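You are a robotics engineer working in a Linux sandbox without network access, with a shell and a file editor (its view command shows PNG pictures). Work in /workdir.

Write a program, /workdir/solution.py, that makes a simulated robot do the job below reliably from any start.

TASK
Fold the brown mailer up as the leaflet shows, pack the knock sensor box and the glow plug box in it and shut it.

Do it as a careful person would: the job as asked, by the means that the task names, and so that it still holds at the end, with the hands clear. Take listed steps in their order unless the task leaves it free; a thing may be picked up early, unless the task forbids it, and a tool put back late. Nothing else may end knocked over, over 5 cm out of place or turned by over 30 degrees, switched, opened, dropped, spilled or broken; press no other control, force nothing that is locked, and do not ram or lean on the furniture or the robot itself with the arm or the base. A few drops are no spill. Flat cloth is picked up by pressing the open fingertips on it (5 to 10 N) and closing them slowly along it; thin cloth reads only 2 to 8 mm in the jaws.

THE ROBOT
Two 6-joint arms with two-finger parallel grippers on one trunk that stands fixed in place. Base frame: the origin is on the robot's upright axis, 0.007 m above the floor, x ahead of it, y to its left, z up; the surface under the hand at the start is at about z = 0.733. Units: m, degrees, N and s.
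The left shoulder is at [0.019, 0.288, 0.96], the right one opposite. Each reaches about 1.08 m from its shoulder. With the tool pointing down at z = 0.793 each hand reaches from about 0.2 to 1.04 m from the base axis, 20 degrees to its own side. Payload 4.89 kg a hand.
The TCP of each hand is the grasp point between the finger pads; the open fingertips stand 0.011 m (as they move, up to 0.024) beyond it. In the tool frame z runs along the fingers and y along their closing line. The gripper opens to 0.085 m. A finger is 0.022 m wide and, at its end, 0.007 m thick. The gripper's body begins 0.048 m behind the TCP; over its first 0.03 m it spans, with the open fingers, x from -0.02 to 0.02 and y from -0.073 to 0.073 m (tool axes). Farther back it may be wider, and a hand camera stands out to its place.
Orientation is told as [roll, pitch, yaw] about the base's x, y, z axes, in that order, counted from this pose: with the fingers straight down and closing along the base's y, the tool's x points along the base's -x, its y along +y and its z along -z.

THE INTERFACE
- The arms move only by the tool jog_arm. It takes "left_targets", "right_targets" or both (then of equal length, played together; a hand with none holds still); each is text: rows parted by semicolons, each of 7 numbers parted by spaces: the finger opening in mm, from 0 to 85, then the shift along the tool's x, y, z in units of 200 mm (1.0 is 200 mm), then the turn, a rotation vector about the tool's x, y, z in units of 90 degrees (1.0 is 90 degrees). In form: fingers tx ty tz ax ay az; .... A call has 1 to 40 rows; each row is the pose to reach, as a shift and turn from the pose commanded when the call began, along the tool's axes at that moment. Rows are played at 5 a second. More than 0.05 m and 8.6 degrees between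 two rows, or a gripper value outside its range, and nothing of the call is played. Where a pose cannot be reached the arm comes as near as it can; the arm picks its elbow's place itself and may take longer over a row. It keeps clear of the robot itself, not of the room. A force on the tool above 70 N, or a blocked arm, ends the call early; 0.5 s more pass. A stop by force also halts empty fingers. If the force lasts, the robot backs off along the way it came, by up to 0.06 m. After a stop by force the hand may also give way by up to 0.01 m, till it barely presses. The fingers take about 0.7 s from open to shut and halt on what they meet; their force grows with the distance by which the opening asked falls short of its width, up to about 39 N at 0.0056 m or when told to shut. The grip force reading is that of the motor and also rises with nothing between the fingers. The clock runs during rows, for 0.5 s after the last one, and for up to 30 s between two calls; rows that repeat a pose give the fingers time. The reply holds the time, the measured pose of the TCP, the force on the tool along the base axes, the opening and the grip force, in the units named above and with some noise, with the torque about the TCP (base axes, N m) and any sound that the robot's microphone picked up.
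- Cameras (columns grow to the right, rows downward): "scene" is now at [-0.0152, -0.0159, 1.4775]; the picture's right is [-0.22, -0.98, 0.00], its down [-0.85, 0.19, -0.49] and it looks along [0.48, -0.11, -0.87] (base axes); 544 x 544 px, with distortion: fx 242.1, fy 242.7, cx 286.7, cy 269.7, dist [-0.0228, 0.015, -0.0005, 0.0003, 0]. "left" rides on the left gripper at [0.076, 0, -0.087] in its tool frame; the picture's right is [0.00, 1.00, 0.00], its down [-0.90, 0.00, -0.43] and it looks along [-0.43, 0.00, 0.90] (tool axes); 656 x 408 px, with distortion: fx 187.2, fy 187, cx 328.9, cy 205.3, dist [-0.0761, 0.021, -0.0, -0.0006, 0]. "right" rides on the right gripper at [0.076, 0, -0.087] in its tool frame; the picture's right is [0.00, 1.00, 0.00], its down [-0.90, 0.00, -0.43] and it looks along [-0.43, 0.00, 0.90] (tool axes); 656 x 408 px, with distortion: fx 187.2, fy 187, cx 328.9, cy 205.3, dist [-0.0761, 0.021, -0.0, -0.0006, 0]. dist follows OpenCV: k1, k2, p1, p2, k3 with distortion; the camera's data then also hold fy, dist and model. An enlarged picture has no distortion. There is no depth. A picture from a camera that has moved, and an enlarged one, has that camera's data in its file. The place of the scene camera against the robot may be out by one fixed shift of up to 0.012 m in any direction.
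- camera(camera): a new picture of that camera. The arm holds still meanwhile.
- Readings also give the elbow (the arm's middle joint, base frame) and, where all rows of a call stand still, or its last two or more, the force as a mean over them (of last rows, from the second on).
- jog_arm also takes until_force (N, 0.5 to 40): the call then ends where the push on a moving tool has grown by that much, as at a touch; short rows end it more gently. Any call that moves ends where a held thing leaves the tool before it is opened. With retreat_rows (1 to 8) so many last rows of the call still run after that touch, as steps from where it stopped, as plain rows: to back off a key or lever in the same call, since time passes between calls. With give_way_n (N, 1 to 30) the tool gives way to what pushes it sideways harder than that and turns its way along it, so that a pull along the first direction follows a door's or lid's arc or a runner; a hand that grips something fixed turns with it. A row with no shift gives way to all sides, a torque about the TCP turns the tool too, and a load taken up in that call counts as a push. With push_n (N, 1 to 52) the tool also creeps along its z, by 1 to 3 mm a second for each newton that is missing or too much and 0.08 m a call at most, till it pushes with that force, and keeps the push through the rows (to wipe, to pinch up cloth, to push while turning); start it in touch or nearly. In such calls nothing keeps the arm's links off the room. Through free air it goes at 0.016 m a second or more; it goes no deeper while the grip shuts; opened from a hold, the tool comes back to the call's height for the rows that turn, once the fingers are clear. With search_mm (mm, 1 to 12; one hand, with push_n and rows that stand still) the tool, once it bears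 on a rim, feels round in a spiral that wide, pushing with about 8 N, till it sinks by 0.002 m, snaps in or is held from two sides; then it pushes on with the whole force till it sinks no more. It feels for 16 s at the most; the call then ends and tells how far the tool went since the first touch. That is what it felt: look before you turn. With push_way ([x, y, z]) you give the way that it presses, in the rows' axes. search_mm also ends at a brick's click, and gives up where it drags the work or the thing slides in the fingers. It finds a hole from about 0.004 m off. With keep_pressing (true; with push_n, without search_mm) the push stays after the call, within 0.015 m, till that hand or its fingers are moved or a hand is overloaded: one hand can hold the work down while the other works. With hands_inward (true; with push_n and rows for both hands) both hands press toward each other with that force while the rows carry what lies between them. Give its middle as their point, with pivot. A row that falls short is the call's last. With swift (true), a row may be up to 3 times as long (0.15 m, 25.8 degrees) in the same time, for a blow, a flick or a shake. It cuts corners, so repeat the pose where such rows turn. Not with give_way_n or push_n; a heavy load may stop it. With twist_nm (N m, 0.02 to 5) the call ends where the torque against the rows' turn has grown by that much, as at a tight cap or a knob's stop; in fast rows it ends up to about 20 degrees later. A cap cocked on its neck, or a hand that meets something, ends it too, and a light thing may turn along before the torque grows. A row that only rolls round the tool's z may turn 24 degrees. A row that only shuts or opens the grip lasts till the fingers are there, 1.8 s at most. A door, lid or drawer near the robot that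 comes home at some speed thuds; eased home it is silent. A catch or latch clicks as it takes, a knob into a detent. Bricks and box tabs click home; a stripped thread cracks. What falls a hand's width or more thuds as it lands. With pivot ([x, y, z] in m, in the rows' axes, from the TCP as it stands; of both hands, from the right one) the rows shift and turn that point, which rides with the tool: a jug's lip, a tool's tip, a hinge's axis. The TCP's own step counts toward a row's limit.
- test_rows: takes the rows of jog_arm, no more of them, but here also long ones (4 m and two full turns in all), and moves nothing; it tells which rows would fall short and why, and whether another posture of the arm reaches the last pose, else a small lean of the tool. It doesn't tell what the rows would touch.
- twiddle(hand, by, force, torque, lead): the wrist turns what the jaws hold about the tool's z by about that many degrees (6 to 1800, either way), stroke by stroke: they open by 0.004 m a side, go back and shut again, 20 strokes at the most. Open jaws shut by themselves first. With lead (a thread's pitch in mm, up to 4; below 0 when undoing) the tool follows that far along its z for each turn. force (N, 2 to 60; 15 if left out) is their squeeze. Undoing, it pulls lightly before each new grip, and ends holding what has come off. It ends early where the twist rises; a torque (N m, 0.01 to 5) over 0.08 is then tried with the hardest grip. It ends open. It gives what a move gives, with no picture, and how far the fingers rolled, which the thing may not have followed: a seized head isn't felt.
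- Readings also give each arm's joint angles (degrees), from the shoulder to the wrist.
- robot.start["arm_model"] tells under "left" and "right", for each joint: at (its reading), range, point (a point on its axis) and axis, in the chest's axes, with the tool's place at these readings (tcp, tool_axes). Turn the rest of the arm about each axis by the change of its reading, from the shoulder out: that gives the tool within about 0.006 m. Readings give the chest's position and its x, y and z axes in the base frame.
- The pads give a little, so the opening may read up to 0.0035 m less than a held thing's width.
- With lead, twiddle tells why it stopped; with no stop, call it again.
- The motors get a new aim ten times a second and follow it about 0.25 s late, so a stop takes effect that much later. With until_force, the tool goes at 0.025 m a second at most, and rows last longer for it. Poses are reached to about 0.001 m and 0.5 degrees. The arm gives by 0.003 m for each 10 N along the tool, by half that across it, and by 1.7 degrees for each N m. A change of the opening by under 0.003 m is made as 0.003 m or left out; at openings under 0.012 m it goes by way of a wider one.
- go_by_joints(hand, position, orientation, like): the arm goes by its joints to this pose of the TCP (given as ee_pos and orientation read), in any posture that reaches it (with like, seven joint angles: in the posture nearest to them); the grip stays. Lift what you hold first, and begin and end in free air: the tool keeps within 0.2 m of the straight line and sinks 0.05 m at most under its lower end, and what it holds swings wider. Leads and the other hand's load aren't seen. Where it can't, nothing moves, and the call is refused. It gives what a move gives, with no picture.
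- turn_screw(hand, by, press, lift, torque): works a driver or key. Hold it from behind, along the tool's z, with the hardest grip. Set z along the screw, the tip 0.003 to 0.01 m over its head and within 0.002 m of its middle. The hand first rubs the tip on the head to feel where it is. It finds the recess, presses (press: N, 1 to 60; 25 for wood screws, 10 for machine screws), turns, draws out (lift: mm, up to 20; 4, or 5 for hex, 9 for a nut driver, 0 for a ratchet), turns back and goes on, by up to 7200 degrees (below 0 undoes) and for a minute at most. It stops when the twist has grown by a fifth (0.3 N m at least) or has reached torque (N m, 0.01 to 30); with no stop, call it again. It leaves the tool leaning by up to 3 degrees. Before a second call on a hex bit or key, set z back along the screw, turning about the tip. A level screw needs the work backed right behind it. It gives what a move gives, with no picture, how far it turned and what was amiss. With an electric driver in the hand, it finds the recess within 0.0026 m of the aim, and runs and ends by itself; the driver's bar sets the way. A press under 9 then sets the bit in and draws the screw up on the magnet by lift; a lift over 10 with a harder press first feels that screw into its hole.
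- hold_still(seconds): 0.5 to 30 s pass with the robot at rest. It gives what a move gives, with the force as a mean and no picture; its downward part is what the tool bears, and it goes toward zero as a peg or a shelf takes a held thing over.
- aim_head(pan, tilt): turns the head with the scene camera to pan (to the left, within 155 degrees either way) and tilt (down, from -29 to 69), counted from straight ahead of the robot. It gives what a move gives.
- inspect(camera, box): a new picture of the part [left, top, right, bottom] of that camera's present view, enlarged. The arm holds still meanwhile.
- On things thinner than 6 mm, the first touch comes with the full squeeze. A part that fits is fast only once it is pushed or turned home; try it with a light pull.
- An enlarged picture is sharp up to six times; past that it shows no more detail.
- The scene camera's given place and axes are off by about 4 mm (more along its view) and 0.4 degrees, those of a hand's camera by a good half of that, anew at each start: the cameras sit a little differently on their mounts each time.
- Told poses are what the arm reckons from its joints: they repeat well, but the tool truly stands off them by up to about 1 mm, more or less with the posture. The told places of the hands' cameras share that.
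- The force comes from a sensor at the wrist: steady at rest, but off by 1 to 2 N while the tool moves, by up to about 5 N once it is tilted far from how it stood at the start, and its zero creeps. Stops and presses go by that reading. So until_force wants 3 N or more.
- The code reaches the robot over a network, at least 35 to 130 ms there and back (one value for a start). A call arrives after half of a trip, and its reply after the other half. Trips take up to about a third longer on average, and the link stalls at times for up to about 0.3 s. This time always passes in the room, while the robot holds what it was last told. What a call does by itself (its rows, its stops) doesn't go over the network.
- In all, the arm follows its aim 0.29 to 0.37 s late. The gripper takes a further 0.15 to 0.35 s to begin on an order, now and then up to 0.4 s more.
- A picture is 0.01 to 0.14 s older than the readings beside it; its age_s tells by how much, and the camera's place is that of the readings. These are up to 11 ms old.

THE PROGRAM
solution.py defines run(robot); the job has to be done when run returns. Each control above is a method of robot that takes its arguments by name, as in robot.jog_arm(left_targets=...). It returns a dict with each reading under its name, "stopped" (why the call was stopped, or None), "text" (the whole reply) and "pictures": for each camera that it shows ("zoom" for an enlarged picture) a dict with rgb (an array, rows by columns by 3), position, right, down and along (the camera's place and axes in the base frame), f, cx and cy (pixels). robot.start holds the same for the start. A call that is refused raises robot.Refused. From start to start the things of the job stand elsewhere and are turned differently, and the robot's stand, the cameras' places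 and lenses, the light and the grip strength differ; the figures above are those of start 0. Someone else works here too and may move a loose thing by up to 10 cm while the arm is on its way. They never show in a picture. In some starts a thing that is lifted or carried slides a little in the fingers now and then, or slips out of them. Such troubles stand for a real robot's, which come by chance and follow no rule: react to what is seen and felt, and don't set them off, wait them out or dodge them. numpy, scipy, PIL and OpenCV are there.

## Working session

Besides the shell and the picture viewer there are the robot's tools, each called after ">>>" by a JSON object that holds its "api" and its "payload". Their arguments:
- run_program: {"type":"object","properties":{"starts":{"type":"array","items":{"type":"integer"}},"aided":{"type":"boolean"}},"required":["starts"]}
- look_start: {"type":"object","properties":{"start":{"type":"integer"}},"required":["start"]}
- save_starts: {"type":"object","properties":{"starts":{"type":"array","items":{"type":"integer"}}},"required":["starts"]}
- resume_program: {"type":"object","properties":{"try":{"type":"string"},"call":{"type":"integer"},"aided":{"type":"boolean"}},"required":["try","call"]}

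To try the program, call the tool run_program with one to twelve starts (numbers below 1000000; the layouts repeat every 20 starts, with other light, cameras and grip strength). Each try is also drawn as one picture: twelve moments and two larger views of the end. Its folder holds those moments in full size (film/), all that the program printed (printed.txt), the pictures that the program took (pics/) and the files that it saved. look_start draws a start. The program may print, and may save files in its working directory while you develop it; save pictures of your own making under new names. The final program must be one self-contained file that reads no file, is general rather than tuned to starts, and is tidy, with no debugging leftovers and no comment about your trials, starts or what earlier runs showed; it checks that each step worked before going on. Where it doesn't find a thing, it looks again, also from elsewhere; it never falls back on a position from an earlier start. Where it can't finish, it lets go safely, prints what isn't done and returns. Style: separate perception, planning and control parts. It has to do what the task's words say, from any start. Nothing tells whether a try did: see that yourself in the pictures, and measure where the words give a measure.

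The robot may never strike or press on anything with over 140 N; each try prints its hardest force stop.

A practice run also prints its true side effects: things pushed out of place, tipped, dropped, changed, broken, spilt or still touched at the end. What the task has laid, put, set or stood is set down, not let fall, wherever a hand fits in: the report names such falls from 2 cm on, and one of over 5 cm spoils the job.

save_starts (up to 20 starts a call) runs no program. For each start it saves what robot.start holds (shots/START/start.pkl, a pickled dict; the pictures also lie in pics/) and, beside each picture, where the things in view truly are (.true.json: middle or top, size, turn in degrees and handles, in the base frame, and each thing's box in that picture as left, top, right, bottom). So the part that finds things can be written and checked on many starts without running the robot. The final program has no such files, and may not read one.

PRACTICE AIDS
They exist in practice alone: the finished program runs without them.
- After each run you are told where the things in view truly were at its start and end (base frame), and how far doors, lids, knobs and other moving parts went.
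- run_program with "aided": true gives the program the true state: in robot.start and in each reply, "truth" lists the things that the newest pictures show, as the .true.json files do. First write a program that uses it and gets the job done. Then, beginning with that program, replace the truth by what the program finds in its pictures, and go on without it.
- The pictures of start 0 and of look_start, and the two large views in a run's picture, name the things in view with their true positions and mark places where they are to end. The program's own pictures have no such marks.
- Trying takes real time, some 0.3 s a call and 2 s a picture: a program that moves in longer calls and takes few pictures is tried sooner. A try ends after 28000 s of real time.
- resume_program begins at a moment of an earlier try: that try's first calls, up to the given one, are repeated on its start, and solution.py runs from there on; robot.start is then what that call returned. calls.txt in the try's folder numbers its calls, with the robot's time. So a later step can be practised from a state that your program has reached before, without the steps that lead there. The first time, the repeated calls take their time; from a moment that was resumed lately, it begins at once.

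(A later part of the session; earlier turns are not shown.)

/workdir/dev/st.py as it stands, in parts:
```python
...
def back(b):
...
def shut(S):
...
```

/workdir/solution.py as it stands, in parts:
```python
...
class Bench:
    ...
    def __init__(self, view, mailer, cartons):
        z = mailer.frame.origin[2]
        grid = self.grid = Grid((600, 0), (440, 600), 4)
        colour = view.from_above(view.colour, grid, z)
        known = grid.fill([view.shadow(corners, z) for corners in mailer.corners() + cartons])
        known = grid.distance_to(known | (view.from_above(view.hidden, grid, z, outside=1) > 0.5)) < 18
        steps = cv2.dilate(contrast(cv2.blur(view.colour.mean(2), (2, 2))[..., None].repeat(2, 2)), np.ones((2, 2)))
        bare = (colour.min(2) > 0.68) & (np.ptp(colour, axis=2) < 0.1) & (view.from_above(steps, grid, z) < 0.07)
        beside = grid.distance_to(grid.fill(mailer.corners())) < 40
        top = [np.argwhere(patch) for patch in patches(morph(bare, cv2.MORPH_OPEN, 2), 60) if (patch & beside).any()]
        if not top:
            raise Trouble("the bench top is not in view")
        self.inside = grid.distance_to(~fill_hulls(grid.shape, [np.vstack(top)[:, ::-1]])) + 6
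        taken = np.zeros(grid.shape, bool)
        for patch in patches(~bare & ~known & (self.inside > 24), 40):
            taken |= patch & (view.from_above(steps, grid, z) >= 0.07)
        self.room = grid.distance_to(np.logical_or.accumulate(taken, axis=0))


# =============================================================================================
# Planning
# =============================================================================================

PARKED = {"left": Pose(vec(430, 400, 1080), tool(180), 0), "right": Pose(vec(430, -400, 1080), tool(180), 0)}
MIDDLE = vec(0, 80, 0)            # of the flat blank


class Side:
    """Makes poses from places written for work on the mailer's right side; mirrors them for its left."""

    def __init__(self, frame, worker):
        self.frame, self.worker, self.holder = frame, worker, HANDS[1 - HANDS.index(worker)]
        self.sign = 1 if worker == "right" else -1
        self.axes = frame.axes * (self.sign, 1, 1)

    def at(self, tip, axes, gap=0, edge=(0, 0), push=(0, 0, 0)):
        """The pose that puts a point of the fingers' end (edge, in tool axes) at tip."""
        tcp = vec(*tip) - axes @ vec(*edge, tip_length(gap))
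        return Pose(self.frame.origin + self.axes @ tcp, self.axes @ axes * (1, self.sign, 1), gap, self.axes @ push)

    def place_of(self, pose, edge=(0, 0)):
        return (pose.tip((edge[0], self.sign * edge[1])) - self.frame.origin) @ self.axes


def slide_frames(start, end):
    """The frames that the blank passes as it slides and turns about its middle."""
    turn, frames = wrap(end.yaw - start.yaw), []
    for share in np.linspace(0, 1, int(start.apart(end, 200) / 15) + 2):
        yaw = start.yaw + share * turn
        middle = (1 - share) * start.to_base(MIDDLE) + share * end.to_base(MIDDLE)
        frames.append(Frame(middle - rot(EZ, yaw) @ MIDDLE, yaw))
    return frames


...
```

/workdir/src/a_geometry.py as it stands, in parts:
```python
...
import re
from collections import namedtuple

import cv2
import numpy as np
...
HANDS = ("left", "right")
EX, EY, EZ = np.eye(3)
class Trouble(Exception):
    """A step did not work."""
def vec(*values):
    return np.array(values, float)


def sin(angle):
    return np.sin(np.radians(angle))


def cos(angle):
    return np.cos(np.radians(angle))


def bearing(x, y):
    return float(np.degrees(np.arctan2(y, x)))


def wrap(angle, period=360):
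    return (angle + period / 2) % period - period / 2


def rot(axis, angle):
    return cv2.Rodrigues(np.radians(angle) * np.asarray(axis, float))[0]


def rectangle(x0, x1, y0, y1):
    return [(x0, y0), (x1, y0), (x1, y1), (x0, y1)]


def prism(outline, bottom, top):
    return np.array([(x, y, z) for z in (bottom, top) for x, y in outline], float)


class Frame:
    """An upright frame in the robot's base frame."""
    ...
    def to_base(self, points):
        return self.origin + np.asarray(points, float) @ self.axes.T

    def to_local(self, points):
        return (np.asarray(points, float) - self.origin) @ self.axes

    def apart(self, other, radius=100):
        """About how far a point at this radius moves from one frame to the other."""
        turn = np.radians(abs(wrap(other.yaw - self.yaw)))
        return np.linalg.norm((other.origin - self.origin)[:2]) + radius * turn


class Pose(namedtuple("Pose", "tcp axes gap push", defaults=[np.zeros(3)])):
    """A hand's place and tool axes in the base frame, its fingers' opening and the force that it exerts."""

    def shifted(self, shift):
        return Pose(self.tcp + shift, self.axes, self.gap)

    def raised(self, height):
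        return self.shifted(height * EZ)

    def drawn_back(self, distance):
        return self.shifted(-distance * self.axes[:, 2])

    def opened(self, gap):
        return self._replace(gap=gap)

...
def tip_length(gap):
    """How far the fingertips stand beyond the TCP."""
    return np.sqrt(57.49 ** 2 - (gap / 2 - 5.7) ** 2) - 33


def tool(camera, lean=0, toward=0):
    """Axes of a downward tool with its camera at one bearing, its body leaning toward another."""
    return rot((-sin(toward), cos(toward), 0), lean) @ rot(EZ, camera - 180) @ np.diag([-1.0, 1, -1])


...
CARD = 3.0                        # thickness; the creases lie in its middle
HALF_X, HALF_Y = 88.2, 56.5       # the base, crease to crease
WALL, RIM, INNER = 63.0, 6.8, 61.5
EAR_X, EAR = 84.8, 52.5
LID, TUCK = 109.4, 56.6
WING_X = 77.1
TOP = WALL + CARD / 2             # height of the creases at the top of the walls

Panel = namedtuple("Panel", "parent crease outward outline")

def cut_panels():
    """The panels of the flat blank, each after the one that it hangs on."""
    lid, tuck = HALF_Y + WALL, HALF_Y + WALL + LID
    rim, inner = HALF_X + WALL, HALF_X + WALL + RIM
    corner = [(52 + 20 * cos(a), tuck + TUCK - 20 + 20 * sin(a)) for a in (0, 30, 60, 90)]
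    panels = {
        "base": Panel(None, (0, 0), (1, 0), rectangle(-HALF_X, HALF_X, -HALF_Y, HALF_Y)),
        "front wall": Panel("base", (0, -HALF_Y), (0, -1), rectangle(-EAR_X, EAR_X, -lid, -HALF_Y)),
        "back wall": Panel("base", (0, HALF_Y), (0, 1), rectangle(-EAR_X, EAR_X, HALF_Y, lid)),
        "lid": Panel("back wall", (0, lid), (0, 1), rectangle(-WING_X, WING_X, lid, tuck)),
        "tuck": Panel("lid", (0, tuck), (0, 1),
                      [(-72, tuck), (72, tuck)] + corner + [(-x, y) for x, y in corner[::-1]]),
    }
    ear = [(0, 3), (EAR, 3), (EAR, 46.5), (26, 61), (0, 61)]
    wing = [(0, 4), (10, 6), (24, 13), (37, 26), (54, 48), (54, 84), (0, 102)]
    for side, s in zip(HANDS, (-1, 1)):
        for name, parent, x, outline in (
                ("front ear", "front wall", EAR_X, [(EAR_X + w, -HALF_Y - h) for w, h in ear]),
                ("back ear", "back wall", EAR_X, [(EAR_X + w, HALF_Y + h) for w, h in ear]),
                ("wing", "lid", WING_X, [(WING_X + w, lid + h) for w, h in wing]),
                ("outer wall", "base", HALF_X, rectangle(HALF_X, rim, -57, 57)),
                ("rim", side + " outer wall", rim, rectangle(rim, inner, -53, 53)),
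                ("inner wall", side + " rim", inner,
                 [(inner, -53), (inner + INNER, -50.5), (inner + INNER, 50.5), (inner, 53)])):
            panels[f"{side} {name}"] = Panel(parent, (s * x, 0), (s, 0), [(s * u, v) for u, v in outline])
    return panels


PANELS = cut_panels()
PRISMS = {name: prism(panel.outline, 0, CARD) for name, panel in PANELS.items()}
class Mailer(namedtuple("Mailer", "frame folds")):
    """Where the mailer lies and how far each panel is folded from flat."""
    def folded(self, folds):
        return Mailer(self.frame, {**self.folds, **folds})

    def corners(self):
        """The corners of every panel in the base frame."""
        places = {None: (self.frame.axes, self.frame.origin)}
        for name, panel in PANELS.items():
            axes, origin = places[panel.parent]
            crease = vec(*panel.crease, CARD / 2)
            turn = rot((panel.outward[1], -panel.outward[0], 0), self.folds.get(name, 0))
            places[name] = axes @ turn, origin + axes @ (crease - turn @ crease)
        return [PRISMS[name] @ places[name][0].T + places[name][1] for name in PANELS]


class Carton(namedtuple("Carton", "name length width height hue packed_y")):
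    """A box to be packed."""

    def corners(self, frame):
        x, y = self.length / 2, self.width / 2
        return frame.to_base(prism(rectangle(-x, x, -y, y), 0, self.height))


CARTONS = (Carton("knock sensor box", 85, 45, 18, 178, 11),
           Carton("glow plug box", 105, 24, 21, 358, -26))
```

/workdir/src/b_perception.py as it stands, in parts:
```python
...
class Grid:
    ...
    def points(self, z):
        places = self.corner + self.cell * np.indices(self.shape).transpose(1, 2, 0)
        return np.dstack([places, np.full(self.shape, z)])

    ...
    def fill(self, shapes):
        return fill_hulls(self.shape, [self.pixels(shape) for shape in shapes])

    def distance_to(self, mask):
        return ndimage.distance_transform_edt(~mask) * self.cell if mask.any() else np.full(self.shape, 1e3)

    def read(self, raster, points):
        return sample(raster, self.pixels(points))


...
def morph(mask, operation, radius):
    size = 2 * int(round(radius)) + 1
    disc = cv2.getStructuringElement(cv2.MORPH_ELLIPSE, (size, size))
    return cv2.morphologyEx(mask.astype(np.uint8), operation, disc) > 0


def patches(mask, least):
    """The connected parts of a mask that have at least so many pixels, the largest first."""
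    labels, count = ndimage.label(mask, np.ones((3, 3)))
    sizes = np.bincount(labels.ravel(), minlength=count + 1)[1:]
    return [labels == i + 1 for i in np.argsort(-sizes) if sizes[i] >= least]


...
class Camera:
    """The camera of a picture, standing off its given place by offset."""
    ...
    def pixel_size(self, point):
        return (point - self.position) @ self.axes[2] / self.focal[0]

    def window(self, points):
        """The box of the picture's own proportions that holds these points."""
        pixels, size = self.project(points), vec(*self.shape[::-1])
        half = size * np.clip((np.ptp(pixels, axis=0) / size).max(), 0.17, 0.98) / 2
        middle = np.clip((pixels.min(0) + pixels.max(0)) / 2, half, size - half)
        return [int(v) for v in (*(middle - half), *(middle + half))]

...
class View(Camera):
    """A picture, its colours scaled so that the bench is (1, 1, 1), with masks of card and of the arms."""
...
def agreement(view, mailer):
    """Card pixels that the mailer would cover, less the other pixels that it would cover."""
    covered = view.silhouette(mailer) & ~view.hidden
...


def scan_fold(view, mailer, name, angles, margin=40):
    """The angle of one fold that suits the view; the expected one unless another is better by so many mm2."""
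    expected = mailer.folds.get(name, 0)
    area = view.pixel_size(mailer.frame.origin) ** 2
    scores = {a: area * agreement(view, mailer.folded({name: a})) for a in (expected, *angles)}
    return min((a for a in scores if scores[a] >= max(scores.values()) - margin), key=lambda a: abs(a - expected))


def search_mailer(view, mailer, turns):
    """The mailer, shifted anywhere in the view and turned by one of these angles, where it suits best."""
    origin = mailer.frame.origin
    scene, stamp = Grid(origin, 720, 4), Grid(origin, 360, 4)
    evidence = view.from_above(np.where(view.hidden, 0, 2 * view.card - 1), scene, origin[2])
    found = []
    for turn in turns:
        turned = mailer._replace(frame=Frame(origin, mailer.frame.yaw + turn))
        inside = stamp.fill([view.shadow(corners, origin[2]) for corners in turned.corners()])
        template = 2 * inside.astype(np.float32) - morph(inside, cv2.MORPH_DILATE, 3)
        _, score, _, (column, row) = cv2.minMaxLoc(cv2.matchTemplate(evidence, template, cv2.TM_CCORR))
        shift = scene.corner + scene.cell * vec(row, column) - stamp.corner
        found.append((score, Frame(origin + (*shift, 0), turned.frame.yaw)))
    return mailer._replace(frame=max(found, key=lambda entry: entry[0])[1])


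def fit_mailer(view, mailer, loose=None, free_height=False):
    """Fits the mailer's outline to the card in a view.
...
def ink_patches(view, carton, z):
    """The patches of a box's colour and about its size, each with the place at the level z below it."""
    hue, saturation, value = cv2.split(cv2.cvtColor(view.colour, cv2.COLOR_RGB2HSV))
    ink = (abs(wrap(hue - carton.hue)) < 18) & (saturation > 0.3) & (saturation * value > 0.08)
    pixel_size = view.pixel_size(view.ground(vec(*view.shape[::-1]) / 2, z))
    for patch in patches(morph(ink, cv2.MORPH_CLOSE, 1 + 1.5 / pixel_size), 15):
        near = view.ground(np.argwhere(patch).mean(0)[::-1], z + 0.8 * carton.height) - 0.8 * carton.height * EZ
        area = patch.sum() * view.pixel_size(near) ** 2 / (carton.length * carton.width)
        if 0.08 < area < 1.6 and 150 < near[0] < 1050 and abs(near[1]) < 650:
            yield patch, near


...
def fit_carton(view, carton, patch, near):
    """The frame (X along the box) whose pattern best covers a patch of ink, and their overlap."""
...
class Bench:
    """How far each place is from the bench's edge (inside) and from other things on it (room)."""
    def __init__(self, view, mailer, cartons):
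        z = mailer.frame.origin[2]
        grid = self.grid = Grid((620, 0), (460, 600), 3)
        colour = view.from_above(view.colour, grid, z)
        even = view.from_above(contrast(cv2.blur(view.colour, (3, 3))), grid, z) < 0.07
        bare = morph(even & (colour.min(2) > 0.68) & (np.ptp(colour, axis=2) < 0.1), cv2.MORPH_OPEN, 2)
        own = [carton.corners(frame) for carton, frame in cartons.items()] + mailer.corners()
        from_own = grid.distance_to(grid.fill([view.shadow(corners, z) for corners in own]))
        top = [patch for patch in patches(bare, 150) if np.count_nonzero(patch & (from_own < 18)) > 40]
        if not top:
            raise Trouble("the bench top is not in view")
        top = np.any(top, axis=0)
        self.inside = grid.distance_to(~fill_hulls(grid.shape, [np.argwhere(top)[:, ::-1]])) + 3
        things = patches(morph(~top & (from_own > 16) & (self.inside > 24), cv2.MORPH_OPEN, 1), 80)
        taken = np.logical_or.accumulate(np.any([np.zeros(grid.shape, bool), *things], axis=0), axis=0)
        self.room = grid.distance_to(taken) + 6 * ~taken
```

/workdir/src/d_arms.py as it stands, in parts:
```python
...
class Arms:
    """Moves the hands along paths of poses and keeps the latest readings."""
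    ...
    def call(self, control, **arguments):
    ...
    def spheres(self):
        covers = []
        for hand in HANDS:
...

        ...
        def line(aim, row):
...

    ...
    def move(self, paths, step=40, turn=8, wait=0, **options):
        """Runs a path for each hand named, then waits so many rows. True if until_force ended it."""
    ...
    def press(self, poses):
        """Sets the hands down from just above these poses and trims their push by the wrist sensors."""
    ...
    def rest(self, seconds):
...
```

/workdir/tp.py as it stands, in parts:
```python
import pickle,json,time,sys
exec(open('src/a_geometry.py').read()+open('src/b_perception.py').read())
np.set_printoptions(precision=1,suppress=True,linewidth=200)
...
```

```bash
cd /workdir && python3 - <<'E'
s=open('src/a_geometry.py').read()
i=s.index('    def corners(self):\n        """The corners of every');j=s.index('class Carton')
s=s[:i]+'''    def places(self):
        """For each panel, the turn and shift that take it from the flat blank to where it is folded."""
        places = {None: (np.eye(3), np.zeros(3))}
        for name, panel in PANELS.items():
            axes, origin = places[panel.parent]
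            crease = vec(*panel.crease, CARD / 2)
            turn = rot((panel.outward[1], -panel.outward[0], 0), self.folds.get(name, 0))
            places[name] = axes @ turn, origin + axes @ (crease - turn @ crease)
        return places

    def point(self, name, x, y):
        """Where a point of the flat blank has gone, in the mailer's frame."""
        axes, origin = self.places()[name]
        return origin + axes @ (x, y, CARD / 2)

    def corners(self):
        """The corners of every panel in the base frame."""
        places = self.places()
        return [self.frame.to_base(PRISMS[name] @ places[name][0].T + places[name][1]) for name in PANELS]


'''+s[j:]
s=s.replace('name length width height hue packed_y")):\n    """A box to be packed."""','name length width height hue")):\n    """A box to be packed."""')
i=s.index('CARTONS = (')
s=s[:i]+'''KNOCK_SENSOR_BOX = Carton("knock sensor box", 85, 45, 18, 178)
GLOW_PLUG_BOX = Carton("glow plug box", 105, 24, 21, 358)
CARTONS = (KNOCK_SENSOR_BOX, GLOW_PLUG_BOX)
'''
s=s.replace('''TOP = WALL + CARD / 2             # height of the creases at the top of the walls
''','''TOP = WALL + CARD / 2             # height of the creases at the top of the walls
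MIDDLE = vec(0, 80, 0)            # of the flat blank
''')
s=s.replace('from collections import namedtuple\n','from collections import namedtuple\nfrom functools import partial\n')
s=s.replace('''    def apart(self''','''    def shifted(self, shift):
        return Frame(self.origin + shift, self.yaw)

    def apart(self''')
open('src/a_geometry.py','w').write(s)

s=open('src/b_perception.py').read()
i=s.index('def scan_fold');j=s.index('def search_mailer')
s=s[:i]+'''def scan_folds(view, mailer, other_folds, margin=120):
    """The mailer as given, or folded toward the other folds if that suits the view better by so many mm2."""
    shapes = [mailer.folded({name: (1 - share) * mailer.folds.get(name, 0) + share * angle
                             for name, angle in other_folds.items()}) for share in np.linspace(0, 1, 9)]
    scores = view.pixel_size(mailer.frame.origin) ** 2 * np.array([agreement(view, shape) for shape in shapes])
    return shapes[np.flatnonzero(scores >= scores.max() - margin)[0]]


'''+s[j:]
s=s.replace('''    def read(self, raster''','''    def signed_distance_to(self, mask):
        return self.distance_to(mask) - self.distance_to(~mask)

    def read(self, raster''')
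s=s.replace('''    for patch in patches(morph(ink, cv2.MORPH_CLOSE, 1 + 1.5 / pixel_size), 15):
''','''    for group in patches(morph(ink, cv2.MORPH_CLOSE, 8 / pixel_size), 15):
        patch = morph(ink & group, cv2.MORPH_CLOSE, 1 + 1.5 / pixel_size)
''')
s=s.replace('''        self.inside = grid.distance_to(~fill''','''        self.inside = grid.signed_distance_to(~fill''')
i=s.index('        things = patches(')
s=s[:i]+'''        taken = np.zeros(grid.shape, bool)
        for thing in patches(morph(~top & (from_own > 16) & (self.inside > 24), cv2.MORPH_OPEN, 1), 80):
            taken |= thing & (from_own[thing].max() > 45)
        self.room = grid.signed_distance_to(np.logical_or.accumulate(taken, axis=0)) + 6


class Eyes:
    """Takes pictures and finds the mailer and the boxes in them."""

    WORK_AREA = rectangle(220, 1000, -520, 450)

    def __init__(self, arms):
        self.arms, self.offset = arms, np.zeros(3)
        self.wide = arms.call("camera", camera="scene")["pictures"]["scene"]

    def turn_head(self, pan, tilt):
        self.arms.call("aim_head", pan=pan, tilt=tilt)
        self.wide = self.arms.call("camera", camera="scene")["pictures"]["scene"]

    def zoom(self, points, margin=0):
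        """An enlarged view from the head of these points and a margin around them."""
        around = np.vstack([points + (x, y, 0) for x, y in rectangle(-margin, margin, -margin, margin)])
        reply = self.arms.call("inspect", camera="scene", box=Camera(self.wide, self.offset).window(around))
        return View(reply["pictures"]["zoom"], self.arms.spheres(), self.offset)

    def overview(self, z):
        return self.zoom(prism(self.WORK_AREA, z, z))

    def from_hand(self, hand):
        reply = self.arms.call("inspect", camera=hand, box=[80, 0, 576, 308])
        return View(reply["pictures"]["zoom"], self.arms.spheres())

    def find_blank(self, z):
        """The flat blank, wherever it lies at about the level z."""
        for head in (None, (0, 55), (25, 50), (-25, 50)):
            if head:
                self.turn_head(*head)
            guess = search_mailer(self.overview(z), Mailer(Frame((550, 0, z), 0), {}), range(-270, 90, 4))
            mailer, share = fit_mailer(self.zoom(np.vstack(guess.corners()), 35), guess, free_height=True)
            if share > 0.7:
                return mailer
        raise Trouble("the blank is not to be seen")

    def follow(self, mailer, other_folds):
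        """The mailer near where it was, or else anywhere; it may be folded toward the other folds instead."""
        loose = {name: 5 for name in mailer.folds} | {name: 15 for name in other_folds}
        found = []
        for search in (False, True):
            if search:
                mailer = search_mailer(self.overview(mailer.frame.origin[2]), mailer, range(-60, 61, 4))
            view = self.zoom(np.vstack(mailer.corners() + mailer.folded(other_folds).corners()), 40)
            placed, _ = fit_mailer(view, scan_folds(view, mailer, other_folds))
            found.append(fit_mailer(view, scan_folds(view, mailer._replace(frame=placed.frame), other_folds), loose))
            if found[-1][1] > 0.75:
                break
        mailer, share = max(found, key=lambda entry: entry[1])
        if share < 0.5:
            raise Trouble("the mailer does not look as it should")
        return mailer

    def carton_at(self, carton, place):
        """The frame of a box that lies near this place on the bench, or None."""
        view = self.zoom(place[None], 100)
        fits = [fit_carton(view, carton, patch, near) for patch, near in ink_patches(view, carton, place[2])]
        frame, overlap = max(fits, key=lambda entry: entry[1], default=(None, 0))
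        return frame if overlap > 0.58 else None

    def find_carton(self, carton, near):
        """The frame of a box anywhere on the bench, sought from this place outward, or None."""
        places = [place for _, place in ink_patches(self.overview(near[2]), carton, near[2])]
        for place in sorted(places, key=lambda place: np.linalg.norm(place - near))[:3]:
            frame = self.carton_at(carton, place)
            if frame:
                return frame
        return None
'''
open('src/b_perception.py','w').write(s)
E
cat > src/c_planning.py <<'E'


# =============================================================================================
# Planning: where things go, and the hands' poses for each fold
# =============================================================================================

ARM_FEET = {"left": vec(60, 420), "right": vec(60, -420)}
REACH = 900                                 # of a downward tool on the bench, from the arm's foot
PARKED = {hand: Pose(vec(430, 0.95 * foot[1], 1080), tool(180), 0) for hand, foot in ARM_FEET.items()}
ALONG, ACROSS = tool(-90), tool(0)          # fingers closing along the mailer's X, and along its Y
FINGER_END = np.vstack([prism(rectangle(-11, 11, -6.5, 6.5), 0, 0), prism(rectangle(-6.5, 6.5, -13, 13), -6, -6)])

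# The bench that the card and the fingers need, in the mailer's frame.
TRAY_ROOM = [rectangle(-252, 252, -72, 72), rectangle(-175, 175, -150, 140)]
BLANK_ROOM = TRAY_ROOM + [rectangle(-146, 146, 120, 240), rectangle(-87, 87, 240, 320)]

# How the other hand presses the mailer to the bench: arguments of Side.at.
HOLDS = {
    "for the front": ((-20, 45, 3), tool(150, 30, 150), 0, (11, 0), (0, -7, -42)),
    "for the back": ((-35, -14, 3.5), tool(-90, 30, 192), 0, (0, 6.5), (0, 7, -45)),
    "between the walls": ((-46, 0, 3), tool(180, 15, 180), 0, (11, 0), (7, 0, -45)),
    "on the rim": ((-83, -40, 67), rot(EY, -10) @ tool(180, 28, -90), 0, (-11, -6.5), (0, 0, -25)),
}

# Panels that are lifted off the bench by pressing a fingertip against their cut edge.
Edge = namedtuple("Edge", "crease outward length axes finger_edge end push")
FRONT_EDGE = Edge(vec(30, -HALF_Y, 1.3), -EY, WALL, tool(-90, 3.5, -90), (-11, 0), 90, 13)
TUCK_EDGE = Edge(vec(0, HALF_Y + WALL + LID, 1.3), EY, TUCK, tool(-90, 3.5, 90), (11, 0), 90, 13)
SIDE_EDGE = Edge(vec(HALF_X + WALL + RIM / 2, 0, 1.3), EX, INNER + RIM / 2, tool(0, 3.5, 0), (-11, 0), 80, 11)

# The fingertips' Y and Z and the hand's lean toward the lid as each box is set into the mailer.
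BERTHS = {KNOCK_SENSOR_BOX: (15, 20, -12), GLOW_PLUG_BOX: (-23, 26, 5)}


def other(hand):
    return HANDS[1 - HANDS.index(hand)]


def beyond_reach(hand, points):
    return np.maximum(np.linalg.norm(points[..., :2] - ARM_FEET[hand], axis=-1) - REACH, 0)


def standby(frame, hand):
    """A pose beside the mailer that leaves the head's view of it free."""
    return Pose(frame.origin + (-20, 260 * np.sign(ARM_FEET[hand][1]), 215), tool(180), 0)


def fingertip_on(point, turn=0):
    axes = tool(180 + turn, 6, 180 + turn)
    return Pose(point - axes @ (11, 0, tip_length(0)), axes, 0, -12 * EZ)


def choose_site(frame, bench, flat):
    """Where to fold: square to the robot, on the bench, in reach and with elbow room. None if here will do."""
    def lack(raster, site, points, wanted):
        return max(0, wanted - bench.grid.read(raster, site.to_base(prism(points, 0, 0))).min())

    def cost(site):
        depth = 332 if flat else 250
        needs = (lack(bench.inside, site, PANELS["base"].outline + [(-200, 0), (200, 0)], 10)
                 + lack(bench.room, site, [(-40, depth), (40, depth), (-250, 130), (250, 130), (300, 0)], 0)
                 + flat * min(beyond_reach(hand, site.to_base((0, 316, 0))) for hand in HANDS))
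        elbow_room = lack(bench.inside, site, [(-370, 60)], 0) + lack(bench.room, site, [(330, 100)], 80)
        return 8 * needs + elbow_room + abs(site.origin[0] - 455) + 6 * abs(wrap(site.yaw + 90))

    sites = (Frame((x, y, frame.origin[2]), yaw)
             for x in range(355, 700, 5) for y in range(-160, 161, 20) for yaw in (-96, -90, -84))
    best = min(sites, key=lambda site: cost(site) + 0.1 * site.apart(frame))
    return best if cost(frame) > cost(best) + 45 else None


def slide_frames(start, end, overshoot=1):
    """The frames that the blank passes as it slides and turns about its middle."""
    turn, frames = wrap(end.yaw - start.yaw), []
    for share in np.linspace(0, overshoot, int(start.apart(end, 200) / 15) + 2):
        yaw = start.yaw + share * turn
        middle = (1 - share) * start.to_base(MIDDLE) + share * end.to_base(MIDDLE)
        frames.append(Frame(middle - rot(EZ, yaw) @ MIDDLE, yaw))
    return frames


def plan_slide(frames, bench, flat):
    """Paths for two fingertips that press on the card, far apart, and lead it through these frames."""
    spots = [(189, 0)] + flat * [(120, 0), (110, -85), (102, 185), (35, 257), (45, -88), (45, 175)]
    tracks = np.array([frame.to_base([(s * x, y, CARD) for s in (-1, 1) for x, y in spots]) for frame in frames])
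    firm = (bench.grid.read(bench.inside, tracks) > 25) & (tracks[..., 0] > 290)
    left, right = (np.flatnonzero((firm & (beyond_reach(hand, tracks) == 0)).all(0)) for hand in HANDS)
    width, pair = max((((tracks[:, a, 1] - tracks[:, b, 1]).min(), (a, b)) for a in left for b in right), default=(0, 0))
    if width < 180:
        raise Trouble("there is no room for both hands on the blank")
    midway = frames[len(frames) // 2].yaw
    return {hand: [fingertip_on(point, frame.yaw - midway) for point, frame in zip(tracks[:, spot], frames)]
            for hand, spot in zip(HANDS, pair)}


def work_clearance(mailer, site, bench, flat):
    """How far each place on the bench is from the mailer's way to the site and from the work there."""
    grid = bench.grid
    way = grid.fill([corners for frame in slide_frames(mailer.frame, site)
                     for corners in mailer._replace(frame=frame).corners()])
    work = grid.fill([site.to_base(prism(room, 0, 0)) for room in (BLANK_ROOM if flat else TRAY_ROOM)])
    return np.minimum(grid.distance_to(way) - 8, grid.distance_to(work))


def footprint(carton):
    return np.array([(x, y, 0) for x in np.linspace(-0.5, 0.5, 5) * carton.length
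                     for y in vec(-0.5, 0.5) * carton.width])


def free_spot(carton, frame, hand, bench, clearance, taken):
    """The nearest frame for a box that is clear of the work and of the taken places, or None."""
    grid = bench.grid
    places = grid.points(frame.origin[2])[::3, ::3].reshape(-1, 3)
    usable = (grid.read(bench.room, places) > 80) & (places[:, 0] > 300) & (beyond_reach(hand, places) == 0)
    for place in taken:
        usable &= np.linalg.norm(places - place, axis=1) > 140
    places, spots = places[usable], []
    for turn in range(-90, 90, 15):
        outlines = places[:, None] + footprint(carton) @ rot(EZ, frame.yaw + turn).T
        fits = ((grid.read(clearance, outlines) > 22) & (grid.read(bench.inside, outlines) > 12)).all(1)
        spots += [(np.linalg.norm(place - frame.origin) + 0.3 * abs(turn), *place, turn) for place in places[fits]]
    return Frame(min(spots)[1:4], frame.yaw + min(spots)[4]) if spots else None


def leaning(x, y):
    """Tool axes with the camera toward the robot and the body leaning by these angles along X and Y."""
    return tool(-90, np.hypot(x, y), bearing(x, y))


class Side:
    """Poses for a working hand and a holding hand. They are written for work from the mailer's
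    right side and are mirrored when the left hand works."""

    def __init__(self, mailer, worker):
        self.mailer, self.worker, self.holder = mailer, worker, other(worker)
        self.sign = 1 if worker == "right" else -1
        self.origin, self.axes = mailer.frame.origin, mailer.frame.axes * (self.sign, 1, 1)

    def at(self, tip, axes, gap=0, edge=(0, 0), push=(0, 0, 0)):
        """The pose that puts a point of the fingers' end (edge, in tool axes) at tip."""
        tcp = vec(*tip) - axes @ vec(*edge, tip_length(gap))
        return Pose(self.origin + self.axes @ tcp, self.axes @ axes * (1, self.sign, 1), gap, self.axes @ push)

    def moved(self, pose, shift):
        return pose.shifted(self.axes @ shift)

    def place_of(self, pose, edge=(0, 0)):
        return (pose.tip((edge[0], self.sign * edge[1])) - self.origin) @ self.axes

    def against(self, point, normal, axes, push=(0, 0, 0)):
        """Shut fingers touching an upright panel at this point, from the side that the normal points to."""
        corners = FINGER_END @ axes.T
        tip = point - corners[:, 2].min() * EZ + (CARD / 2 - (corners @ normal).min()) * normal
        return self.at(tip, axes, push=push)

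    def edge_arc(self, edge, crease):
        """Carries a cut edge up round its crease, pressing toward the crease for friction."""
        path = []
        for angle in np.r_[0, 2, 4, 7, 10:edge.end + 1:5]:
            radial, tangent = cos(angle) * edge.outward + sin(angle) * EZ, cos(angle) * EZ - sin(angle) * edge.outward
            push = (np.interp(angle, [0, 12, 30, 90], [0, 250, 250, 150]) / edge.length * tangent
                    - np.interp(angle, [30, 90], [edge.push, 8]) * radial)
            path.append(self.at(crease + edge.length * radial, edge.axes, 0, edge.finger_edge, push))
        return path

    def on_front_wall(self, angle, height=52, push=(0, 0, 0)):
        tip = FRONT_EDGE.crease + rot(EX, -angle) @ (0, -height, -CARD / 2)
        return self.at(tip, FRONT_EDGE.axes, 0, FRONT_EDGE.finger_edge, push)

    def round_tuck(self, wall, slope, gap=0):
        """Fingers round the tuck, which stands at this slope, with the back wall and the lid in line."""
        tip = vec(-10, HALF_Y, CARD / 2) + rot(EX, wall) @ (0, WALL + LID, 0) + rot(EX, slope) @ (0, 22, 0)
        return self.at(tip, tool(0, 90 - slope, 90), gap)

    def round_wing(self, wall, lid, gap=0, push=(0, 0, 0)):
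        tip = vec(99, HALF_Y, CARD / 2) + rot(EX, wall) @ (0, WALL, 0) + rot(EX, wall + lid) @ (0, 60, 0)
        return self.at(tip, tool(0, 90 - wall - lid, 90), gap, push=push)

    def gather_wing(self):
        """Open fingers come down over the sloping lid's wing and bring it upright."""
        _, y, z = self.mailer.point("lid", 0, HALF_Y + WALL + 94)
        places = ((y - 11, 225, 85), (y - 11, z - 30, 85), (90, 110, 85), (HALF_Y, 120, 50))
        return [self.at((99, y, z), ACROSS, gap) for y, z, gap in places]

    def on_ear(self, end, angle):
        """A fingertip low on the outer face of the front (end -1) or back (end 1) ear."""
        first = (44, 40, 6) if end > 0 else (35, 35, 0)
        axes = leaning(np.interp(angle, [-40, 0, 50, 110, 150], [*first[:2], 35, 35, 25]),
                       np.interp(angle, [40, 150], [first[2], -8 * end]))
        crease, radial = vec(EAR_X, end * HALF_Y, 6.5), vec(cos(angle), -end * sin(angle), 0)
        if angle < 0:
            return self.against(crease + EAR * radial - 5.5 * EX, end * EY, axes)
        radius = np.interp(angle, [10, 60, 150], [47, 40, 36])
        return self.against(crease + radius * radial, vec(sin(angle), end * cos(angle), 0), axes)

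    def round_inner_wall(self, outer, gap=0):
        """Fingers round the upright inner wall, with the outer wall at this angle."""
        return self.at((HALF_X + 66 * cos(outer), 0, 33.5 + 66 * sin(outer)), ALONG, gap)

    def astride_side(self, x, z, gap=56, lean=0, push=0):
        """Fingers astride the side wall, the inner one at x, the hand leaning toward the robot."""
        return self.at((x + gap / 2, 15, z), tool(-90, lean, -90), gap, push=-push * EZ)

    def seating_side(self, gap, push):
        """The palm on the rim and the fingers low on both faces of the doubled side wall."""
        return self.astride_side(89.5 - max(gap, 9) / 2 - gap / 2, 15, gap, 35, push)

    def round_carton(self, carton, frame, gap):
        turn = self.sign * (frame.yaw - self.mailer.frame.yaw)
        tip = (frame.origin - self.origin) @ self.axes + (carton.height - 8) * EZ
        return self.at(tip, tool(wrap(turn + 45, 180) - 45), gap)

    def in_berth(self, carton, gap):
        y, z, lean = BERTHS[carton]
        return self.at((0, y, z), tool(0, lean, 90), gap)

    def carry_route(self, start, end):
        """Low over the bench, along a lane beside the mailer, and over its wall if the end lies inside."""
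        def beside(pose, x, z):
            place = self.place_of(pose)
            return self.moved(pose, (x - place[0], 0, z - place[2]))

        inside = self.place_of(end)[0] < HALF_X and abs(self.place_of(end)[1]) < HALF_Y
        last = [beside(end, 152, 100), beside(end, 0, 100), end.raised(25)] if inside else [end.raised(28)]
        return [start.raised(28), beside(start, 225, 42), beside(end, 225, 42), *last]

    def holding_tuck(self, lid, slope, gap=0, height=26):
        """The holder's fingers round the tuck; the lid's and the tuck's slopes are counted from behind."""
        tip = vec(-30, 58, TOP) + rot(EX, lid) @ (0, LID, 0) + rot(EX, slope) @ (0, height, 0)
        return self.at(tip, rot(EX, slope - 90) @ tool(180, 28, 180), gap)

    def on_wing(self, angle, push=(0, 0, 0)):
        axes = leaning(np.interp(angle, [0, 50], [30, 35]), np.interp(angle, [40, 165], [6, -18]))
        point = vec(WING_X, 58, 125) + np.interp(angle, [0, 60, 150], [42, 40, 38]) * vec(cos(angle), -sin(angle), 0)
        return self.against(point, vec(sin(angle), cos(angle), 0), axes, push)

    def on_lid(self, opening, behind, lean=0, gap=0):
        """The rear finger on the lid, which stands open by this angle, so far behind its front crease."""
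        tip = vec(0, 58, TOP) + rot(EX, -opening) @ (0, behind - LID, CARD / 2)
        return self.at(tip, tool(0, lean, 90), gap, (0, -gap / 2) if gap else (0, 6.5))

    def astride_tuck(self, opening, tuck):
        """The rear finger on the lid and the front finger on the tuck, folded by this angle."""
        ahead, below = 42 + 38 * cos(tuck) + CARD / 2 * sin(tuck), 38 * sin(tuck) + CARD / 2 * (1 - cos(tuck))
        return self.on_lid(opening, 42, opening - bearing(ahead, below), np.hypot(ahead, below))
E
cat > src/e_job.py <<'E'


# =============================================================================================
# Control: the steps of the job
# =============================================================================================

BENCH_LEVEL = 735     # a first guess; the true level is found by touch
SET_TIME = 6          # seconds for which a crease is held over-bent, so that it springs back less
TRIES = 4

# folds: the angles at which a step leaves its panels, once they have sprung back.
Step = namedtuple("Step", "what action folds", defaults=[{}])


class Job:
    """Carries the steps out and checks each one."""

    def __init__(self, robot):
        self.arms = Arms(robot)
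        self.eyes = Eyes(self.arms)
        self.mailer = self.bench = None
        self.holds = {}

    def steps(self):
        def both(name, angle):
            return {f"{hand} {name}": angle for hand in HANDS}

        yield Step("find the blank", self.survey)
        yield Step("find the bench's height", self.feel_bench)
        yield Step("lay the blank square", partial(self.lay_square, True))
        yield Step("lift the front wall", self.lift_front, {"front wall": 44})
        yield Step("fold the front wall up", self.fold_front, {"front wall": 95, **both("front ear", -44)})
        yield Step("lift the tuck", self.lift_tuck, {"tuck": 44})
        yield Step("lift the back wall", self.lift_back, {"back wall": 54, "tuck": 46, "lid": 0})
        yield Step("fold the back wall up", self.fold_back, {"back wall": 93, "lid": -40, **both("back ear", -44)})
        yield Step("make room for the sides", partial(self.lay_square, False))
        for hand in ("right", "left"):
            for end, name in ((-1, f"{hand} front ear"), (1, f"{hand} back ear")):
                yield Step(f"fold the {name} in", partial(self.fold_ear, hand, end), {name: 86})
        for hand in HANDS:
            outer, rim, inner = (f"{hand} {name}" for name in ("outer wall", "rim", "inner wall"))
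            yield Step(f"lift the {inner}", partial(self.lift_inner, hand), {rim: 35, inner: 3})
            yield Step(f"lift the {outer}", partial(self.lift_outer, hand), {outer: 47, rim: 25, inner: 3})
            yield Step(f"roll the {inner} over", partial(self.roll_side, hand), {outer: 90, rim: 92, inner: 88})
        for carton in CARTONS:
            yield Step(f"pack the {carton.name}", partial(self.pack, carton))
        for hand in ("right", "left"):
            yield Step(f"fold the {hand} wing in", partial(self.fold_wing, hand), {f"{hand} wing": 100})
        yield Step("fold the tuck", self.fold_tuck, {"lid": 15, "tuck": 58})
        yield Step("shut the lid", self.shut_lid)

    def carry_out(self, step):
        for _ in range(TRIES):
            try:
                step.action()
                self.stand_by()
                before = {name: self.mailer.folds.get(name, 0) for name in step.folds}
                self.look(self.mailer.folded(step.folds), before)
                finished = True
            except Trouble as trouble:
                print(f"Trying to {step.what}: {trouble}.")
                self.let_go()
                if self.mailer:
                    self.look(self.mailer, step.folds)
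                finished = bool(step.folds)
            if finished and all(abs(self.mailer.folds[name] - angle) < 22 for name, angle in step.folds.items()):
                return
        raise Trouble(f"{TRIES} tries to {step.what} failed")

    # ---- What the steps share ----

    def look(self, expected=None, other_folds=None):
        arguments = expected or self.mailer, other_folds or {}
        try:
            self.mailer = self.eyes.follow(*arguments)
        except Trouble:
            self.let_go()
            self.park()
            self.mailer = self.eyes.follow(*arguments)

    def go(self, hand, *path, limit=None, **options):
        """Moves one hand; with a limit, it must not end up pushing harder than that."""
        touched = self.arms.move({hand: path}, **options)
        if limit and np.linalg.norm(self.arms.push(hand)) > limit:
            raise Trouble(f"the {hand} hand is caught")
        return touched

    def park(self):
        self.arms.move({hand: [pose] for hand, pose in PARKED.items()})

    def stand_by(self):
        """Takes the hands that hold nothing up and aside."""
        paths = {}
        for hand in set(HANDS) - set(self.holds):
            here, there = self.arms.aim[hand], standby(self.mailer.frame, hand)
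            if np.linalg.norm(here.tcp - there.tcp) > 25:
                paths[hand] = [here.raised(max(0, there.tcp[2] - here.tcp[2] - 60)), there]
        if paths:
            self.arms.move(paths)

    def let_go(self):
        """Frees both hands, wherever they are."""
        self.holds = {}
        if not self.mailer:
            return
        for hand in sorted(HANDS, key=lambda hand: -self.arms.pose(hand).tcp[2]):
            here = self.arms.pose(hand)
            here = here.opened(min(85, here.gap + 25) if here.gap > 1 else 0)
            if np.linalg.norm(here.tcp - standby(self.mailer.frame, hand).tcp) > 25:
                try:
                    self.go(hand, *[here] * 5, here.drawn_back(70), step=20)
                except Trouble as trouble:
                    print(f"Letting go: {trouble}.")
        self.stand_by()

    def hold(self, worker, kind):
        """Has the other hand press the mailer down; returns the poses for the worker."""
        side = Side(self.mailer, worker)
        if self.holds.get(side.holder) != kind:
            for hand in HANDS:
                if hand == side.holder or kind != "on the rim":
                    self.release(hand)
            pose = side.at(*HOLDS[kind])
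            self.go(side.holder, pose.raised(135 - side.place_of(pose)[2]))
            self.arms.press({side.holder: pose})
            self.holds[side.holder] = kind
            self.look()
            if self.mailer.frame.apart(side.mailer.frame) > 10:
                raise Trouble("the mailer has moved")
        return Side(self.mailer, worker)

    def release(self, hand):
        kind = self.holds.pop(hand, None)
        if kind:
            here = self.arms.pose(hand).opened(70 if kind == "by the tuck" else 0)
            self.go(hand, *[here] * (5 if here.gap else 1), here.raised(3), here.drawn_back(120), step=25)
            self.go(hand, standby(self.mailer.frame, hand))
        if kind == "by the tuck":
            self.look(self.mailer.folded({"lid": -20, "tuck": 25}), {"lid": 0, "tuck": 0})

    def pinch(self, hand, *path, step=10):
        self.go(hand, *path, step=step, wait=4)
        self.check_pinch(hand)

    def check_pinch(self, hand):
        if not 1 < self.arms.pose(hand).gap < 7:
            raise Trouble(f"the {hand} hand has no card between its fingers")

    # ---- Finding the blank and laying it square ----

    def correct(self, shift):
        self.eyes.offset = self.eyes.offset + shift
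        self.mailer = self.mailer._replace(frame=self.mailer.frame.shifted(shift))

    def survey(self):
        """Finds the blank, and corrects the head's camera by two opposite views from a hand."""
        self.park()
        self.mailer = seen = self.eyes.find_blank(BENCH_LEVEL)
        middle = seen.frame.to_base(MIDDLE)
        hand = "left" if middle[1] > 0 else "right"
        above = Pose(vec(min(middle[0], 720), middle[1], middle[2] + 280), tool(180), 85)
        middles = []
        for camera in (90, 270):
            self.go(hand, above, above._replace(axes=tool(camera)), wait=2)
            mailer, share = fit_mailer(self.eyes.from_hand(hand), seen, free_height=True)
            if share < 0.7:
                raise Trouble("the blank is not where it was")
            middles.append(mailer.frame.to_base(MIDDLE))
        self.stand_by()
        self.look()
        if self.mailer.frame.apart(seen.frame) > 2:
            raise Trouble("the blank has moved")
        self.correct(np.mean(middles, axis=0) - middle)

    def feel_bench(self):
        spot = self.mailer.frame.to_base((0, 20, CARD))
        hand, touch = "left" if spot[1] > 0 else "right", fingertip_on(spot)
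        self.go(hand, touch.raised(60))
        self.arms.press({hand: touch})
        self.correct((self.arms.pose(hand).tcp[2] - touch.tcp[2] + 0.3) * EZ)

    def find_carton(self, carton):
        frame = self.eyes.find_carton(carton, self.mailer.frame.to_base(MIDDLE))
        for shift in (vec(0, 0, 0), vec(-130, 0, 120)):
            if not frame:
                self.arms.move({hand: [pose.shifted(shift)] for hand, pose in PARKED.items()})
                frame = self.eyes.find_carton(carton, self.mailer.frame.to_base(MIDDLE))
        if not frame:
            raise Trouble(f"the {carton.name} is not to be seen")
        return frame

    def lay_square(self, flat):
        """Slides the mailer to a good site with two fingertips, after setting aside any box in the way."""
        for _ in range(9):
            if not self.bench:
                self.park()
            cartons = {carton: self.find_carton(carton) for carton in CARTONS}
            if not self.bench:
                self.bench = Bench(self.eyes.overview(self.mailer.frame.origin[2]), self.mailer, cartons)
            site = choose_site(self.mailer.frame, self.bench, flat)
            if self.set_aside(cartons, site or self.mailer.frame, flat):
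                self.look()
            if not site:
                return
            self.slide(site, flat)
        raise Trouble("the mailer does not follow the fingers")

    def set_aside(self, cartons, site, flat):
        """Moves the boxes that are in the way; tells whether there were any."""
        clearance, moved = work_clearance(self.mailer, site, self.bench, flat), False
        for carton, frame in cartons.items():
            if self.bench.grid.read(clearance, frame.to_base(footprint(carton))).min() <= 0:
                side = Side(Mailer(site, {}), "right" if site.to_local(frame.origin)[0] > 0 else "left")
                taken = [cartons[each].origin for each in cartons if each != carton]
                spot = free_spot(carton, frame, side.worker, self.bench, clearance, taken)
                if spot:
                    self.carry(side, carton, frame, side.round_carton(carton, spot, 0))
                    self.stand_by()
                    cartons[carton], moved = spot, True
        return moved

    def slide(self, site, flat):
        start = self.mailer.frame
        frames = [frame for frame in slide_frames(start, site, 1.1) if abs(frame.yaw - start.yaw) <= 60]
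        paths = plan_slide(frames, self.bench, flat)
        self.arms.move({hand: [path[0].raised(110)] for hand, path in paths.items()})
        self.arms.press({hand: path[0] for hand, path in paths.items()})
        self.look()
        if self.mailer.frame.apart(start) > 10:
            raise Trouble("the mailer has moved")
        self.arms.move(paths, step=5, until_force=25)
        reached = np.argmin(sum(np.linalg.norm([pose.tcp for pose in path] - self.arms.pose(hand).tcp, axis=1)
                                for hand, path in paths.items()))
        self.mailer = self.mailer._replace(frame=frames[round(reached / 1.1)])
        self.arms.move({hand: [self.arms.pose(hand).opened(0).raised(20)] for hand in HANDS}, step=10)
        self.stand_by()
        self.look()

    # ---- The boxes ----

    def pick(self, side, carton, frame):
        """Grips a box across its width; returns the pose of the grip."""
        for _ in range(TRIES):
            self.go(side.worker, side.round_carton(carton, frame, carton.width + 25).raised(110))
            expected, frame = frame, self.eyes.carton_at(carton, frame.origin)
            if not frame or frame.apart(expected, 0) < 8:
                break
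        if not frame:
            raise Trouble(f"the {carton.name} is not where it was")
        grip = side.round_carton(carton, frame, carton.width + 25)
        self.go(side.worker, grip.raised(20))
        if self.go(side.worker, grip, step=5, until_force=8):
            raise Trouble(f"a finger came down on the {carton.name}")
        for width in (carton.width, carton.height):
            self.go(side.worker, grip.opened(width - 3), wait=5)
            if abs(self.arms.pose(side.worker).gap - width) < 2:
                return grip.opened(width - 3)
        raise Trouble(f"the {carton.name} is not between the fingers")

    def carry(self, side, carton, frame, goal):
        hand = side.worker
        self.stand_by()
        grip = self.pick(side, carton, frame)
        goal = goal.opened(grip.gap)
        for pose in side.carry_route(grip, goal):
            self.go(hand, pose, step=25, limit=12)
            if self.arms.pose(hand).gap < grip.gap + 1:
                raise Trouble(f"the {carton.name} slipped out")
        self.go(hand, goal, step=4, until_force=5)
        free = self.arms.aim[hand].opened(grip.gap + 8)
        self.go(hand, *[free] * 5, free.raised(110), step=20)

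    def is_packed(self, carton, view):
        floor = self.mailer.frame.origin[2] + CARD
        places = [self.mailer.frame.to_local(place) for _, place in ink_patches(view, carton, floor)]
        return any(abs(x) < 75 and abs(y) < 55 for x, y, _ in places)

    def pack(self, carton):
        for hand in HANDS:
            self.release(hand)
        self.look()
        frame = self.eyes.find_carton(carton, self.mailer.frame.origin)
        if not frame or abs(self.mailer.frame.to_local(frame.origin)).max() < HALF_X:
            self.go("right", Side(self.mailer, "right").in_berth(carton, 85).raised(150), wait=1)
            if self.is_packed(carton, self.eyes.from_hand("right")):
                return
            self.stand_by()
            frame = self.find_carton(carton)
        side = Side(self.mailer, "right" if self.mailer.frame.to_local(frame.origin)[0] > 0 else "left")
        self.carry(side, carton, frame, side.in_berth(carton, 0))
        if not self.is_packed(carton, self.eyes.from_hand(side.worker)):
            raise Trouble(f"the {carton.name} is not to be seen in the mailer")

    # ---- The front and back walls ----

    def lift_edge(self, side, edge):
        hand, end = side.worker, edge.crease + edge.length * edge.outward

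        def finger(tip, push):
            return side.at(tip, edge.axes, 0, edge.finger_edge, push)

        beside = finger(end + 9 * edge.outward, -3 * EZ)
        self.go(hand, beside.raised(110), beside.raised(8), beside, wait=1, limit=20)
        felt = side.place_of(self.arms.pose(hand), edge.finger_edge)
        end[2] = max(felt[2], 0.5)
        self.go(hand, finger(end, -10 * edge.outward - 2.5 * EZ), step=5, wait=2)
        felt = side.place_of(self.arms.pose(hand), edge.finger_edge)
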